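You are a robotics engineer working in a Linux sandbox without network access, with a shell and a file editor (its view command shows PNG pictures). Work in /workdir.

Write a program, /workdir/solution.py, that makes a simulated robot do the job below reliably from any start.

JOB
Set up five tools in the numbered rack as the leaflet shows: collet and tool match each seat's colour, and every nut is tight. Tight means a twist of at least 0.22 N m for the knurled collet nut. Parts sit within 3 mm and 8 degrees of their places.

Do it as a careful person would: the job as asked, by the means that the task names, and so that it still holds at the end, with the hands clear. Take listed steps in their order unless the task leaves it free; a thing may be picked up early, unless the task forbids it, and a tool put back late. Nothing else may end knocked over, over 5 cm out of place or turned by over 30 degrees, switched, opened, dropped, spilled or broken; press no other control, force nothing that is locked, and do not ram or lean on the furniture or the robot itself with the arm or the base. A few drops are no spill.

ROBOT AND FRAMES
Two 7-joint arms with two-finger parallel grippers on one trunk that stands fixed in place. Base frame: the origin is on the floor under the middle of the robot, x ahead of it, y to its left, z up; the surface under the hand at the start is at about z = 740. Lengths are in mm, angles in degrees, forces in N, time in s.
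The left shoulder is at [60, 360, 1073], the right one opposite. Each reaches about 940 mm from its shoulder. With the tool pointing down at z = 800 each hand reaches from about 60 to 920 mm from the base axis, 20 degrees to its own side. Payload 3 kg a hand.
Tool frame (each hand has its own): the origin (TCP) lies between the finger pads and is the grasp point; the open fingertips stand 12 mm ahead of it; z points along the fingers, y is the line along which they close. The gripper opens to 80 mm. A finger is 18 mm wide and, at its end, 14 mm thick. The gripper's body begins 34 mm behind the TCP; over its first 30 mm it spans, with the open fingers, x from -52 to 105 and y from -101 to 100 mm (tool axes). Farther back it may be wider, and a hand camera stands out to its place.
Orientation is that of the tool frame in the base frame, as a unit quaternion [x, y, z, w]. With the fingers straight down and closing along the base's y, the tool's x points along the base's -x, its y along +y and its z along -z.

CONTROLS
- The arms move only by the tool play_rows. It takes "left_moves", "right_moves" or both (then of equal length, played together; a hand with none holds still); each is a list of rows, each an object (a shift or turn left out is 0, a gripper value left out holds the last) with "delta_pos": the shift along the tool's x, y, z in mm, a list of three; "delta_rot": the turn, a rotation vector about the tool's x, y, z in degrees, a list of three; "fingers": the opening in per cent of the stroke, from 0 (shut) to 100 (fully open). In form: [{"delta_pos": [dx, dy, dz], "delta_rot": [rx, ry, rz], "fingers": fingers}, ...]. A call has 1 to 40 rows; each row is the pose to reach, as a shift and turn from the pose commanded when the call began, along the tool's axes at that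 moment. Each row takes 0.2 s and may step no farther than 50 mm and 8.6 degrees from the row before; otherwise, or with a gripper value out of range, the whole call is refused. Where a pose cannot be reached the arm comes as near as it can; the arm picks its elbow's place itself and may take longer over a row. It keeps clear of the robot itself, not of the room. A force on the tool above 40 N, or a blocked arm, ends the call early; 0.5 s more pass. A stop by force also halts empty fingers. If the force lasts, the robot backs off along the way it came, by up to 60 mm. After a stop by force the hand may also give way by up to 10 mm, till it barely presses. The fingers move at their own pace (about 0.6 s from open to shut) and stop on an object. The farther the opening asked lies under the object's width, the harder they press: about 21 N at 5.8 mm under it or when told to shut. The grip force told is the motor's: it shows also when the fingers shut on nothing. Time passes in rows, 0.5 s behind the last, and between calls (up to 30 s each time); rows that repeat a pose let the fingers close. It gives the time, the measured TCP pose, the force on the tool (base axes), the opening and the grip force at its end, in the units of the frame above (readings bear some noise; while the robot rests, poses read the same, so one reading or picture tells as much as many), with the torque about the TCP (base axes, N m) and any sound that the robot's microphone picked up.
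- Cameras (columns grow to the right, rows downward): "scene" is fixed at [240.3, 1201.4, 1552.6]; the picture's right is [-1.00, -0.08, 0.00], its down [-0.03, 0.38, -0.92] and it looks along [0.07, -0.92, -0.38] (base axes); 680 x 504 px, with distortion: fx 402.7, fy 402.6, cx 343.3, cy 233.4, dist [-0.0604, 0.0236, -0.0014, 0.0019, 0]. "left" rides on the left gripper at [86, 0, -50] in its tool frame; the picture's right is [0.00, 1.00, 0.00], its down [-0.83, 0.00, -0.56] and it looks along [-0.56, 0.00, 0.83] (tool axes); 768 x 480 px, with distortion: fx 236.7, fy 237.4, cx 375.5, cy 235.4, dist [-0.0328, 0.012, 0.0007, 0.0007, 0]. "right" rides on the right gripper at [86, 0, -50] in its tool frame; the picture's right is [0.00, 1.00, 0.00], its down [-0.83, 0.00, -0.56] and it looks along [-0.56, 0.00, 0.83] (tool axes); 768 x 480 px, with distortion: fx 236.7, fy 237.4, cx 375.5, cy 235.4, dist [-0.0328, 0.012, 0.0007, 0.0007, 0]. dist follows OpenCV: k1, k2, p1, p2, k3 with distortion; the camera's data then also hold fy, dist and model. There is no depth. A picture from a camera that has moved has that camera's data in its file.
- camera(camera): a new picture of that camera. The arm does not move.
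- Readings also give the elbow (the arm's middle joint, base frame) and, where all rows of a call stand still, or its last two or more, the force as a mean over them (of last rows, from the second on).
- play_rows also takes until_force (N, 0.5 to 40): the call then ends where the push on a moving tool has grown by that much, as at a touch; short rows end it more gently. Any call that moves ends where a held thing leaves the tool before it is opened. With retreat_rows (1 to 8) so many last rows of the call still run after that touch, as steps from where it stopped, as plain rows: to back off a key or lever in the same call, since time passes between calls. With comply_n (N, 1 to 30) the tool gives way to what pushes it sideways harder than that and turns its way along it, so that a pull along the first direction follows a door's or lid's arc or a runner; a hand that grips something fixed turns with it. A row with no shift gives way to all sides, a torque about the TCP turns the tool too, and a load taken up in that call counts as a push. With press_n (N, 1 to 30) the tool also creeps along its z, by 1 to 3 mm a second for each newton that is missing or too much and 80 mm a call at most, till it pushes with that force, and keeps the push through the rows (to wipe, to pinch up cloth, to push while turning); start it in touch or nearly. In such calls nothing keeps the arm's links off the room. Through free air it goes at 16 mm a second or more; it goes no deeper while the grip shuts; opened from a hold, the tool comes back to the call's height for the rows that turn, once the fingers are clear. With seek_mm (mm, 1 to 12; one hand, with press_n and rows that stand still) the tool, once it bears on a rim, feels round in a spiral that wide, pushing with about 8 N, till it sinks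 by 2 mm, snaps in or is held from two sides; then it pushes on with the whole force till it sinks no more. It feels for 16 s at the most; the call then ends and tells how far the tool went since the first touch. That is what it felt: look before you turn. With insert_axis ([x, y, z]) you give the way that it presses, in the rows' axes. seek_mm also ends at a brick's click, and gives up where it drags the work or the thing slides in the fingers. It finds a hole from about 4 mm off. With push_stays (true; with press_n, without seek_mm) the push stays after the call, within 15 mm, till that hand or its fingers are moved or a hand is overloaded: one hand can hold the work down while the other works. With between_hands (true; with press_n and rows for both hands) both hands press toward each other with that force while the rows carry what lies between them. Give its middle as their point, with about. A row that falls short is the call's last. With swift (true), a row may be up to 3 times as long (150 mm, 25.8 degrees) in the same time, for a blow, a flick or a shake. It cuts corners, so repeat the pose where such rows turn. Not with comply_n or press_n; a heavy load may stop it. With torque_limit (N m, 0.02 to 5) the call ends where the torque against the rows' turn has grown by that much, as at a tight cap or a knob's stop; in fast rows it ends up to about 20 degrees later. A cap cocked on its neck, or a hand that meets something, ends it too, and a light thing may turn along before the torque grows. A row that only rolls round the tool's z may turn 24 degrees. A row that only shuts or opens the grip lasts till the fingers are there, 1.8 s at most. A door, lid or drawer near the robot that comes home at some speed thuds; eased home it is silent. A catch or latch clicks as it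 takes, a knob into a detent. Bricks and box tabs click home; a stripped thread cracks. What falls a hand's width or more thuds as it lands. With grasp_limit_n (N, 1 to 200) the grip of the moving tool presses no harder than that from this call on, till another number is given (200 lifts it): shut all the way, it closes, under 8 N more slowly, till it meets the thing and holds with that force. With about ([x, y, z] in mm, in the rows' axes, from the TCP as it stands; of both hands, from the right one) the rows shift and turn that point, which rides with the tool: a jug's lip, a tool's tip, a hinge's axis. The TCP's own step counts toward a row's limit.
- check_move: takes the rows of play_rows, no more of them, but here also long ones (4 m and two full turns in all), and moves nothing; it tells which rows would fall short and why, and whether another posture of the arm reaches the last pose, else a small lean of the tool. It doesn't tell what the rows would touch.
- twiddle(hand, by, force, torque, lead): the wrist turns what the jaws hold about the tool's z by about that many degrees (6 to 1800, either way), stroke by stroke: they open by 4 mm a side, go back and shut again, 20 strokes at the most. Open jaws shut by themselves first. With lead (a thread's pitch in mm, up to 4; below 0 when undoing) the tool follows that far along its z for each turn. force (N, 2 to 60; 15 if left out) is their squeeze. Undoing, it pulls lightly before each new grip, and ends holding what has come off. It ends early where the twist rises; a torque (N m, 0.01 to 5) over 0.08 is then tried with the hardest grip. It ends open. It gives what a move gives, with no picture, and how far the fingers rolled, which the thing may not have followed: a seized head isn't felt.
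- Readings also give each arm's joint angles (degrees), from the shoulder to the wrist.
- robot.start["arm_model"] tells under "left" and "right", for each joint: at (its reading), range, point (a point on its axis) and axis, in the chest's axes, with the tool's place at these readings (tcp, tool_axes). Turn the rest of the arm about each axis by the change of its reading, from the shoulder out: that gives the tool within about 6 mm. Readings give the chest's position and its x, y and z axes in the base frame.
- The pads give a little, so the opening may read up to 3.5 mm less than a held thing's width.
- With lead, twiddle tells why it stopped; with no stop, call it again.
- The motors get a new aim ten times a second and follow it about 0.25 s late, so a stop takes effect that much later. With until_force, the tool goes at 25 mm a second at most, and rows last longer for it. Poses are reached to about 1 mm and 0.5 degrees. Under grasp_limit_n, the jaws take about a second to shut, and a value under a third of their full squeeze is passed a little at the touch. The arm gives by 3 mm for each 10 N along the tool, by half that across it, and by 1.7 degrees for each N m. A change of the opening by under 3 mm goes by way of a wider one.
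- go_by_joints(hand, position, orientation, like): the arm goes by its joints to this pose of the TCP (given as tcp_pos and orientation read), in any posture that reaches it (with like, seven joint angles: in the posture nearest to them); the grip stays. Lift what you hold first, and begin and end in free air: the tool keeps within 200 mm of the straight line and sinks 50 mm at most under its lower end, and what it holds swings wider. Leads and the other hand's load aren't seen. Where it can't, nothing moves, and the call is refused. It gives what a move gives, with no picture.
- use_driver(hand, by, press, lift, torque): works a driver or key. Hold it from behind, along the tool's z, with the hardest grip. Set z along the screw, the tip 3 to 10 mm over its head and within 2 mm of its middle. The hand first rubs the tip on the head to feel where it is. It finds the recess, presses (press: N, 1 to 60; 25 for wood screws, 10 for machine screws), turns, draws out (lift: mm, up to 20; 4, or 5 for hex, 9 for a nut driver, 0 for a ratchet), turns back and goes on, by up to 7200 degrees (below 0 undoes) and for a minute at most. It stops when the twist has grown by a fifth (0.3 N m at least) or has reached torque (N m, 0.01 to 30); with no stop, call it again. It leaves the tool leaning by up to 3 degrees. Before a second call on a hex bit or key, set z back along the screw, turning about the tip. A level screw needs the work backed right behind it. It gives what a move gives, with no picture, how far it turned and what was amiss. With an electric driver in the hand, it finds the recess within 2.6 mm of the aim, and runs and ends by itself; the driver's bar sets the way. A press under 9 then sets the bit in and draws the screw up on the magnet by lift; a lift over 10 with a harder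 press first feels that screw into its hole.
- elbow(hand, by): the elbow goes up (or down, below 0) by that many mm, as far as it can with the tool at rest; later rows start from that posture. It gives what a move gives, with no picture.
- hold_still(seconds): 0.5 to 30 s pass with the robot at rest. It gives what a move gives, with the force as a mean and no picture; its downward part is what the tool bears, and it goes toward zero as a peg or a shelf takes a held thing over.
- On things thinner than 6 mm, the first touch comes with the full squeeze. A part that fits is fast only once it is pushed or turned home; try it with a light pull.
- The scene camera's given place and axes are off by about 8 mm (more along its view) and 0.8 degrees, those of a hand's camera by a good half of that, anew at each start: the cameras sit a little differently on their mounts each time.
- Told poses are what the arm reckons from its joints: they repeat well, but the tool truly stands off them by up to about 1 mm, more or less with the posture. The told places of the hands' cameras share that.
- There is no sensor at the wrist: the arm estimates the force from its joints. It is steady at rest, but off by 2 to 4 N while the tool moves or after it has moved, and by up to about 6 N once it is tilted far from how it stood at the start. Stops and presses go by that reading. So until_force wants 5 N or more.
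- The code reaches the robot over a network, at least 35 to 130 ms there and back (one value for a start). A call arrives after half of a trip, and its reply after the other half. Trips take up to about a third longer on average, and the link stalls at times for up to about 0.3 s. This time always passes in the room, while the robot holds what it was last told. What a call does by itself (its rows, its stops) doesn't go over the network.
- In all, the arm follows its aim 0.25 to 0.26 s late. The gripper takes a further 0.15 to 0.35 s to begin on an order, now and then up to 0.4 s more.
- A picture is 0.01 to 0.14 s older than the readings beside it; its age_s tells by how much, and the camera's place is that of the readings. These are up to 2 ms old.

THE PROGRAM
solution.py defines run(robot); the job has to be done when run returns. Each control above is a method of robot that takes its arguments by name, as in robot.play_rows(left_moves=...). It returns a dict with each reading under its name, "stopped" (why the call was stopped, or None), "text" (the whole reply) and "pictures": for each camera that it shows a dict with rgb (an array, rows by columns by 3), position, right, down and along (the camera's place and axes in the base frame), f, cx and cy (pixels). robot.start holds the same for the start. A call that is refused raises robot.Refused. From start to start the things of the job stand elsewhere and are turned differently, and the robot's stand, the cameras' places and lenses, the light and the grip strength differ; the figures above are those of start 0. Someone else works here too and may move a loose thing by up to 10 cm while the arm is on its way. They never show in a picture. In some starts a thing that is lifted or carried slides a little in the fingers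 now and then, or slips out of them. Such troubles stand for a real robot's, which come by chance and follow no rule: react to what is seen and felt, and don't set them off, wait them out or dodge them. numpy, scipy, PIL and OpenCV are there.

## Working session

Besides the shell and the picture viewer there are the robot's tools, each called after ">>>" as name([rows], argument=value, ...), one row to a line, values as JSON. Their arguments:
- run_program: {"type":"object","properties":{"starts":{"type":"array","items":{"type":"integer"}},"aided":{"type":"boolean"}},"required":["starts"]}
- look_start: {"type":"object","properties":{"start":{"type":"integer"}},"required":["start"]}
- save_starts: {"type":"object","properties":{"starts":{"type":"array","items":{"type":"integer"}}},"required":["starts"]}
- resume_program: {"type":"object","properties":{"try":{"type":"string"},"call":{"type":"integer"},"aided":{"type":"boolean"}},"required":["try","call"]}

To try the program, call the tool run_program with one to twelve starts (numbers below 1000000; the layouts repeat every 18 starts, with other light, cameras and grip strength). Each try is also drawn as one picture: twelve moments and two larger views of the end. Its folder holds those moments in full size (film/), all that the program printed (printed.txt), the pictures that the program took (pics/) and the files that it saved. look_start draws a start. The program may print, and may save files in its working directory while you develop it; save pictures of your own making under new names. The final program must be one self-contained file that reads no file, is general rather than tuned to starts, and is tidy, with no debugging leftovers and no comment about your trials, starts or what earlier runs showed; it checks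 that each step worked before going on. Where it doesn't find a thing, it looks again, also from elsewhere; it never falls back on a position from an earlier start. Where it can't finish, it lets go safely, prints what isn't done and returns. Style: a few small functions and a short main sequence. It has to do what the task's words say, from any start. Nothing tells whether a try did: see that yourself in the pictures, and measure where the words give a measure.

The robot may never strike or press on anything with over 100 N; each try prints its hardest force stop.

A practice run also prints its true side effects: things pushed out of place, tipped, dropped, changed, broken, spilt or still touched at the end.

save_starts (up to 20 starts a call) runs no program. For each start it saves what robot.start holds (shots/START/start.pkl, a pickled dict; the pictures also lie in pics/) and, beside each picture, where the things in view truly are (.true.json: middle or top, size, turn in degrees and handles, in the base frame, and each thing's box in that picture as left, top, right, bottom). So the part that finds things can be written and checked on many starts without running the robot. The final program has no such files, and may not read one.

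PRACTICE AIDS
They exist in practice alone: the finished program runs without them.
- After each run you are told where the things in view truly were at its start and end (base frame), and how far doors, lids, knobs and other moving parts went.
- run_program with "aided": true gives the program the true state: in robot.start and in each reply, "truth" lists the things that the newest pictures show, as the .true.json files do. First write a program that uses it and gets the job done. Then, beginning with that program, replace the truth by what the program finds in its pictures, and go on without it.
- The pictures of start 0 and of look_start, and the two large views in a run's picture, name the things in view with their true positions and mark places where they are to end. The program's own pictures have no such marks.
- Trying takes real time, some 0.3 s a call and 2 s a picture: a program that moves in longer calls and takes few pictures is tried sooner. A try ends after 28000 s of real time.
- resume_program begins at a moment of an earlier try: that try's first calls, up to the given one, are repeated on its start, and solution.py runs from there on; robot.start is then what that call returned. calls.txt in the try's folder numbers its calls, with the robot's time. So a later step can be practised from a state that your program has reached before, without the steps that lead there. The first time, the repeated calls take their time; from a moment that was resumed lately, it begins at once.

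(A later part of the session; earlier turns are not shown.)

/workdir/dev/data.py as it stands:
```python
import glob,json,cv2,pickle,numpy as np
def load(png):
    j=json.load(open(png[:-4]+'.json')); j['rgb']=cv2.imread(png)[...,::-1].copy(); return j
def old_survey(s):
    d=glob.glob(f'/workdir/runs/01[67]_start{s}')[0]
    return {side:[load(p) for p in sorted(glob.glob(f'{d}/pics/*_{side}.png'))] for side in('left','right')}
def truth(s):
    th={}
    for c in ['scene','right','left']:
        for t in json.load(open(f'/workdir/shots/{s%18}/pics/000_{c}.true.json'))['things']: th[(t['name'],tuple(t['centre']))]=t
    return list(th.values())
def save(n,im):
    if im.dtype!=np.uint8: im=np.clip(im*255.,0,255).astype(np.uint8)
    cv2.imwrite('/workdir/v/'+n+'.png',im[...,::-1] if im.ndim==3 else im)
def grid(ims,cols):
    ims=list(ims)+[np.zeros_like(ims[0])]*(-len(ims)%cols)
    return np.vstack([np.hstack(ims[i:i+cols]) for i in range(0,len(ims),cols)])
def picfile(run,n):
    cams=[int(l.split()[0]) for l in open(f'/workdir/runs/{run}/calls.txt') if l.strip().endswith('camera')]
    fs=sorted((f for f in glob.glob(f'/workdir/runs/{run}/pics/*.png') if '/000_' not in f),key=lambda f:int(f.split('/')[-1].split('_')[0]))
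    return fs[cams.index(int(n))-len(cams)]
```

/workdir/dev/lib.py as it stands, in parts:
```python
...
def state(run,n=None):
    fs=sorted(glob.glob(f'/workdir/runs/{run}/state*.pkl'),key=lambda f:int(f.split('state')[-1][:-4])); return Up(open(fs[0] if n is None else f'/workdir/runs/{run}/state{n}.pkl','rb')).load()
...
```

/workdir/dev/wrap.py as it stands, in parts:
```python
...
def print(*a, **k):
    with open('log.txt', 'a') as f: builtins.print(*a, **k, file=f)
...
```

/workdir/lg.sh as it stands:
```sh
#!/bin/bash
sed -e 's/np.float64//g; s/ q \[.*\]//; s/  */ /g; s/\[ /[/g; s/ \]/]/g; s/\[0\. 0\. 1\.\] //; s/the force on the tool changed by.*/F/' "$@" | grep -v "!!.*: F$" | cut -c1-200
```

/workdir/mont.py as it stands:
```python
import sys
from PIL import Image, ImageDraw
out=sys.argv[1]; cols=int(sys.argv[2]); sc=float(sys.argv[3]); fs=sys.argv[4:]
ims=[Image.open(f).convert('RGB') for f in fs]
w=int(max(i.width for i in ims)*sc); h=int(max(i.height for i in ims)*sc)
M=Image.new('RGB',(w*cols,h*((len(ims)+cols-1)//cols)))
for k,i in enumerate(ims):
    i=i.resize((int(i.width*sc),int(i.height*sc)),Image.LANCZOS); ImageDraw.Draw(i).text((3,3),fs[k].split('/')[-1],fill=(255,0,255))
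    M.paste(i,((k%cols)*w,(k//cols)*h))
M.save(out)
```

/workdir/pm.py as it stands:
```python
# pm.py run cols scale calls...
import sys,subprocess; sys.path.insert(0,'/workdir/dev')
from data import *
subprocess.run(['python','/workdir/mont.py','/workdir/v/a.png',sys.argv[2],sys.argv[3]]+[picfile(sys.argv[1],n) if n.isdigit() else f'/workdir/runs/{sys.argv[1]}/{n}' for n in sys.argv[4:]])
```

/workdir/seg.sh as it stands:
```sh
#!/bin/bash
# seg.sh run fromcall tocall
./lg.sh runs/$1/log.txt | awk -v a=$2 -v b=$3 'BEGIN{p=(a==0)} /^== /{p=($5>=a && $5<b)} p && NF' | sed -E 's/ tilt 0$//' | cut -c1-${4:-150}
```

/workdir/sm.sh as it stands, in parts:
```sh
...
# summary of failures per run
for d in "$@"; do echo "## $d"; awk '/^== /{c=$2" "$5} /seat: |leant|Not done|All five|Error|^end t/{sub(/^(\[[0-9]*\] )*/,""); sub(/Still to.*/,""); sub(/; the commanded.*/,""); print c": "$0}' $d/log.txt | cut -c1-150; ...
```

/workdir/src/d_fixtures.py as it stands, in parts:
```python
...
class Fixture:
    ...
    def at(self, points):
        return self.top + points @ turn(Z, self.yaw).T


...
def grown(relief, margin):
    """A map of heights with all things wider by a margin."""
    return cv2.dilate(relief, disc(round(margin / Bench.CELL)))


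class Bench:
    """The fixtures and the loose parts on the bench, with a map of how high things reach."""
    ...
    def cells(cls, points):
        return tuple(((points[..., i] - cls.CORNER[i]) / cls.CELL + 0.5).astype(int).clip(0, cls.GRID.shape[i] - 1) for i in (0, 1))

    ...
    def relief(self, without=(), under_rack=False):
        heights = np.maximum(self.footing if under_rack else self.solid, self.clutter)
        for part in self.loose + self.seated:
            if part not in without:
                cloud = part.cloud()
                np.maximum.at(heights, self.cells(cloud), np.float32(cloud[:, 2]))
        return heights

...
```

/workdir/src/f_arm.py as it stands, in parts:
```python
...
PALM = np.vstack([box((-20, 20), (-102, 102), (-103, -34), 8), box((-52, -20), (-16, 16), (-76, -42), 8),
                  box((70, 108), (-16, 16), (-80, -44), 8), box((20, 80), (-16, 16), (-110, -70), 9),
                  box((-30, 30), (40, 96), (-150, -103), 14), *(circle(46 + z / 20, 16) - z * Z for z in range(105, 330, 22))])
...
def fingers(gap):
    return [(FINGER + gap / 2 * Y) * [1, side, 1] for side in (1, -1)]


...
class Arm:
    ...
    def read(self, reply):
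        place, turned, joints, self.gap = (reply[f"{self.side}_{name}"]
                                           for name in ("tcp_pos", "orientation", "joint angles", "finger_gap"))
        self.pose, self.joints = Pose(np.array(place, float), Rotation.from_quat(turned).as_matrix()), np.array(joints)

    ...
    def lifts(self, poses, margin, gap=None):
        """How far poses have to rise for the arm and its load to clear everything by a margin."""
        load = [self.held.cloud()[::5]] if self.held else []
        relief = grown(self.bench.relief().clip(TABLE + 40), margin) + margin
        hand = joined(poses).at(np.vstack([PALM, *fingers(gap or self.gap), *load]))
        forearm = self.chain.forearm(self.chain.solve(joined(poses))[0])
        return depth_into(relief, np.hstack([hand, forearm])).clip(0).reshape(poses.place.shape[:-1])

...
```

```bash
cd /workdir && cat > dev/t3.py <<'EOF'
exec(open('/workdir/dev/lib.py').read())
for run,ns in (('027_start63',(768,769,770,775)),('027_start62',(2570,)),):
  for n in ns:
    _,arms,B,_=state(run,n)
    for a in arms:
        if a.parked: continue
        pts=a.pose.at(np.vstack([PALM,*fingers(a.gap)])); R=B.relief(); d=grown(R,8)[Bench.cells(pts)]-pts[:,2]
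        print(n,a.side,a.pose.place,a.pose.axes[:,0],a.pose.axes[:,2],a.gap,a.joints,'depth',d.max().round(1),pts[d.argmax()],a.lifts(a.aim,8))
EOF
python dev/t3.py; ./seg.sh 027_start62 2570 2600 170 | grep -v -E "parts $|TRUTH|^== |seat: stopped" | head -8;  grep -a -B3 -m1 "limit at" runs/027_start65/log.txt | cut -c1-220;  grep -a -B3 -m2 "limit at" runs/027_start57/log.txt | cut -c1-200
```

```text
768 right [ 637.1 -130.2  799.8] [-0.76 -0.09  0.64] [-0.64 -0.08 -0.77] 18.1 [20.5 60.5 -2.5 62.9  9.7 95.8  9.5] depth 24.4 [ 630.24 -107.83  787.64] 32.36110267238814
769 right [ 636.6 -133.3  802.1] [-0.77 -0.06  0.63] [-0.63 -0.08 -0.77] 21.6 [20.8 59.5 -2.8 64.4  9.3 95.1 10.7] depth 22.7 [ 630.01 -109.36  789.34] 30.65707973049018
770 right [ 636.  -133.5  802.7] [-0.78 -0.04  0.62] [-0.62 -0.09 -0.78] 23.3 [21.1 58.8 -3.1 65.5  9.2 94.1 12.1] depth 22.7 [ 629.94 -108.87  789.32] 30.675410327962254
775 right [ 635.4 -136.2  804.3] [-0.81  0.03  0.59] [-0.59 -0.1  -0.8 ] 31.1 [21.9 56.3 -3.8 69.6  8.6 90.8 16.1] depth 26.8 [ 586.03 -112.66  892.68] 34.81599308891225
2570 left [580.2 150.5 934.9] [-1.    0.09  0.  ] [-0.  0. -1.] 46.2 [  3.3  13.1  18.9 124.   -6.1  43.8  20.9] depth -40.9 [582.58 127.09 922.89] 0.0
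[2572] !! [2573] play_rows {'stopped': 'stopped in row 4 (left hand): the force on the tool passed its limit at 54 N (the readings'}
[2575] !! [2576] play_rows {'stopped': 'stopped in row 4 (left hand): the force on the tool passed its limit at 44 N (the readings'}
 !! [2577] play_rows {'stopped': 'stopped in row 3 (left hand): the force on the tool passed its limit at 53 N (the readings'}
 !! [2578] play_rows {'stopped': 'stopped in row 3 (left hand): the force on the tool passed its limit at 46 N (the readings'}
 !! [2579] play_rows {'stopped': 'stopped in row 3 (left hand): the force on the tool passed its limit at 44 N (the readings'}
 !! [2580] play_rows {'stopped': 'stopped in row 3 (left hand): the force on the tool passed its limit at 53 N (the readings'}
 !! [2581] play_rows {'stopped': 'stopped in row 3 (left hand): the force on the tool passed its limit at 56 N (the readings'}
 !! [2582] play_rows {'stopped': 'stopped in row 3 (left hand): the force on the tool passed its limit at 51 N (the readings'}
[634] [636] [638] [640] parts 
   white tool [ 572.11 -357.07  781.5 ] [0. 0. 1.] 0.58
   TRUTH [([581, -148, 883], 0, -85.0)]
  !! [641] play_rows {'stopped': 'stopped in row 10 (right hand): the force on the tool passed its limit at 42 N (the readin'}
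   green collet [ 596.73 -272.38  766.69] [-0.99  0.07  0.11] 0.58
   TRUTH [([595, -270, 750], 84, -82.0)]
[717] [719] inspect green collet [ 595.83 -271.52  767.53] [-1.   -0.02 -0.  ] 0.53 moved [-0.9   0.86  0.84] | err [ 0.8 -1.5 17.5] tilt 84
  !! [723] play_rows {'stopped': 'stopped in row 1 (right hand): the force on the tool passed its limit at 40 N (the reading'}
--
   TRUTH [([630, -203, 746], 95, -94.0)]
[1954] [1956] inspect yellow tool [583.77 118.95 816.67] [-1.   -0.04  0.04] 0.48 moved [-0.66  1.66  1.34] | far
take yellow tool right width 5+75 gap 64.1 lean 120 skew 1.00 cost 6.0 off [ 0.55 -6.46 -0.5 ] z [ 0.02 -0.5  -0.87] q [ 49.4  64.4  -3.3  51.8 -17.6  85.8 -40.5]
  !! [1962] play_rows {'stopped': 'stopped in row 4 (right hand): the force on the tool passed its limit at 40 N (the reading'}
```

```bash
cd /workdir && sed -i "s/for run,ns in .*/for run,ns in (('027_start62',(2573,2576,2577,2579)),('027_start65',(641,642))):/" dev/t3.py && python dev/t3.py; rm -f v/a.png; python pm.py 027_start62 2 1 2572 2575
```

```text
2573 left [621.   33.6 906.6] [0.85 0.5  0.14] [ 0.1   0.11 -0.99] 55.2 [  2.3  32.5  33.1 104.2 -33.4  51.  -96.6] depth -17.2 [593.31  66.15 895.24] 0.0
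2576 left [623.8  28.  908.7] [0.86 0.5  0.14] [ 0.1   0.11 -0.99] 63.0 [  2.9  33.2  32.9 102.7 -33.1  51.7 -96.8] depth -19.5 [594.11  63.88 897.46] 0.0
2577 left [627.2  24.7 909.5] [0.85 0.5  0.15] [ 0.09  0.14 -0.99] 66.1 [  4.7  34.3  32.1 100.1 -33.6  54.8 -96.1] depth -22.4 [577.52  -4.59 943.45] 0.0
2579 left [632.3  17.2 909.3] [0.85 0.51 0.14] [ 0.09  0.13 -0.99] 80.1 [  5.6  35.7  31.8  97.9 -33.3  55.7 -96.2] depth -23.1 [579.52  -6.58 944.08] 0.0
641 right [ 609.8 -173.   923.9] [-0.31 -0.94  0.14] [-0.04 -0.13 -0.99] 79.9 [ 34.   18.9 -14.3 116.2  -2.3  50.1 -49.8] depth -32.4 [ 561.02 -149.03  910.42] 0.0
642 right [ 606.  -175.   925.3] [-0.32 -0.94  0.11] [-0.03 -0.11 -0.99] 79.9 [ 33.4  17.6 -13.9 118.   -1.7  48.5 -50.1] depth -33.8 [ 561.93 -152.    911.77] 0.0
```

View /workdir/v/a.png

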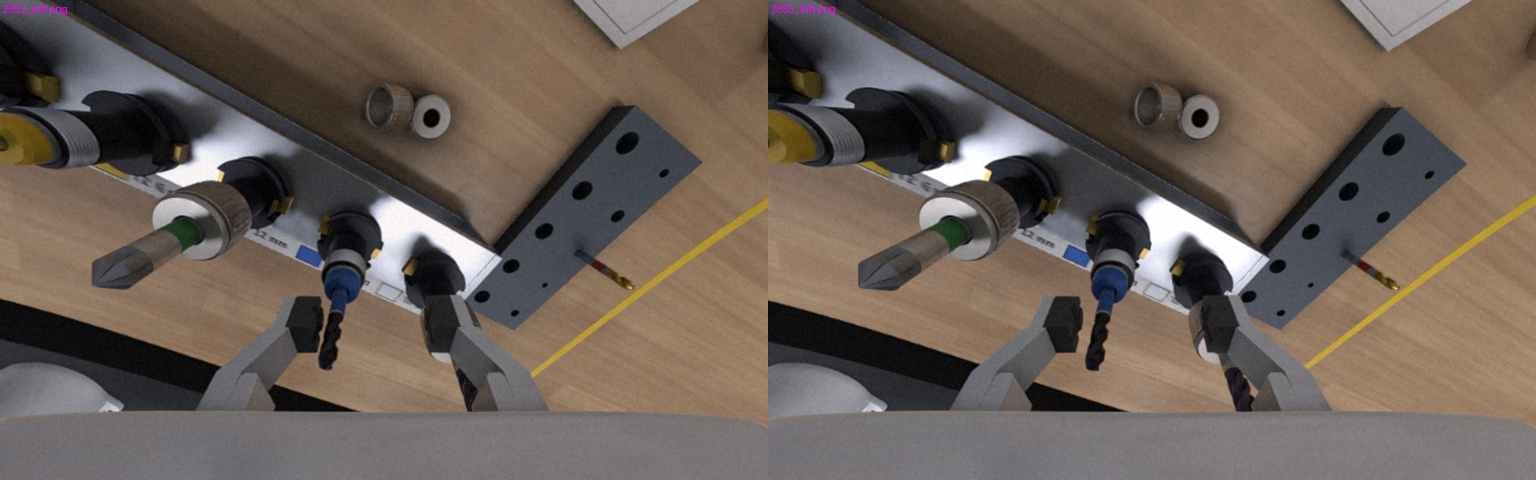

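```bash
cd /workdir && F() { ./seg.sh $1 $2 $3 200 | grep -v -E "parts $|TRUTH|fixture|^ [a-z]+ (tool|collet) \[|^ nut|proud F|there" | sed -E 's/^(\[[0-9]+\] )+(\[[0-9]+\])/\2/; s/ q \[.*//; s/ moved [^|]*/ /; s/^== .* call ([0-9]+).*/== \1/; s/; the commanded.*//'; }; F 027_start62 2213 2350; F 027_start58 739 813; F 027_start58 446 640 | head -24
```

```text
== 2213
[2226] inspect green tool [668.99 125.66 746.02] [-0.86 0.51 0.] 0.74 | err [-2. 0.7 0.] tilt 90
take green tool left width 11+16 gap 10.9 lean 130 skew 0.26 cost 6.0 off [-0.07 0.43 -1.26] z [-0.62 0.17 -0.77]
[2250] inspect green tool [433.46 -3.01 746.05] [0.5 0.87 -0.] 0.78 | err [1.5 1. 0.1] tilt 90
 !! [2254] play_rows {'stopped': 'stopped in row 1 (left hand): the force on the tool passed its limit at 40 N (the readings'}
take green tool left width 12+11 gap 18.5 lean 90 skew 0.00 cost 5.8 off [0.72 -0.3 -1.] z [-0. -0. -1.]
green seat: the fingers did not get hold of the green tool
== 2256
[2270] inspect green tool [430.83 -1.93 746.34] [0.5 0.86 -0.01] 0.74 | err [-0.2 1.1 0.3] tilt 90
take green tool right width 12+11 gap 11.2 lean -90 skew 0.00 cost 8.2 off [-0.45 0.31 -0.9] z [-0. -0. -1.]
[2294] inspect green tool [348.67 66.35 746.64] [0.71 0.7 -0.02] 0.78 | err [0.7 1.4 0.6] tilt 90
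take green tool right width 12+11 gap 10.9 lean -60 skew 0.00 cost 6.7 off [-0.46 0.66 -0.97] z [-0.36 -0.35 -0.87]
 !! [2301] play_rows {'stopped': 'stopped in row 1 (right hand): the held thing left the tool
green seat: the green tool slipped out of the fingers
== 2301
[2313] inspect green tool [347.8 67.8 746.44] [0.63 0.78 -0.01] 0.79 | err [0.8 0.8 0.4] tilt 90
take green tool right width 12+11 gap 10.9 lean 70 skew 0.00 cost 8.9 off [-0.53 0.55 -0.71] z [-0.22 -0.27 -0.94]
DROP green tool [389.2 78.7 823.6]
green seat: the green tool slipped out of the fingers
== 2321
[2333] inspect green tool [359.59 67.24 746.18] [0.67 0.75 -0.01] 0.79 | err [1.6 0.2 0.2] tilt 90
 !! [2336] play_rows {'stopped': 'stopped in row 7 (right hand): the force on the tool passed its limit at 40 N (the reading'}
take green tool right width 12+11 gap 11.2 lean 70 skew 0.00 cost 8.9 off [-0.56 0.11 -0.59] z [-0.23 -0.25 -0.94]
[2341] hold green tool 0 gap 10.9 | err [-0.5 -0. 1.1]
insert green tool nudge [0. 0. 0.] off [-0.2 0.48 -0.21]
== 739
[751] inspect green tool [684.27 -158.86 758.64] [-0.02 -0.94 0.35] 0.76 | err [-0.7 -0.9 0.6] tilt 69
 !! [754] play_rows {'stopped': 'stopped in row 7 (right hand): the force on the tool passed its limit at 40 N (the reading'}
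take green tool right width 12+11 gap 11.2 lean -60 skew 0.00 cost 6.6 off [0.37 0.13 -0.72] z [0.01 0.5 -0.87]
== 763
[775] inspect green tool [430.7 1.35 746.92] [-0.72 -0.69 -0.03] 0.43 | far
take green tool right width 12+11 gap 0.0 lean 70 skew 0.00 cost 7.1 off [-0.26 0.17 -0.7] z [0.25 0.24 -0.94]
green seat: the fingers did not get hold of the green tool
== 781
[794] inspect green tool [480.13 -86.4 746.02] [-0.78 -0.62 0.] 0.73 | err [-1.9 -1.4 0.] tilt 90
take green tool right width 12+11 gap 10.9 lean 70 skew 0.00 cost 7.5 off [0.46 -0.51 -0.96] z [0.27 0.21 -0.94]
[802] hold green tool 0 gap 10.9 | err [-0.7 0.4 2.1] tilt 3
insert green tool nudge [0. 0. 0.] off [0.37 0.34 31.33]
insert green tool nudge [-0.84 1. 0.] off [-0.53 1.44 -0.17]
== 446
[459] inspect white tool [581.24 -186.11 766.28] [0.88 -0.46 -0.09] 0.53 | err [-4.8 -7.1 1.3] tilt 90
white seat: the hand met something on its way to the white tool
== 463
[467] inspect white tool [579.93 -185.81 767.95] [0.88 -0.45 -0.14] 0.47 | err [-6.1 -6.8 3.] tilt 90
 !! [472] play_rows {'stopped': 'stopped in row 1 (right hand): the force on the tool passed its limit at 40 N (the reading'}
take white tool right width 9+71 gap 76.2 lean 90 skew -0.97 cost 8.4 off [0.12 -0.87 -2.7] z [0. 0. -1.]
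white seat: the fingers did not get hold of the white tool
== 474
white seat: no hand can get at the white tool
== 512
white seat: no hand can get at the white tool
== 550
[564] inspect white tool [659.48 -266.12 781.5] 0.14 | far
white seat: the white tool is not where it was seen
== 564
white seat: no hand can get at the white tool
== 572
white seat: no hand can get at the white tool
== 610
[652] inspect white tool [585.19 -180.78 766.06] [-0.05 -1. -0.09] 0.61 | err [-0.8 -1.8 1.1] tilt 90
take white tool right width 10+11 gap 8.6 lean 70 skew 0.00 cost 14.4 off [-0.9 0.3 -2.7] z [0.02 0.34 -0.94]
[661] hold white tool 0 gap 8.6 | err [0.9 -1. 2.5] tilt 4
insert white tool nudge [0. 0. 0.] off [-0.02 0.42 31.44]
```

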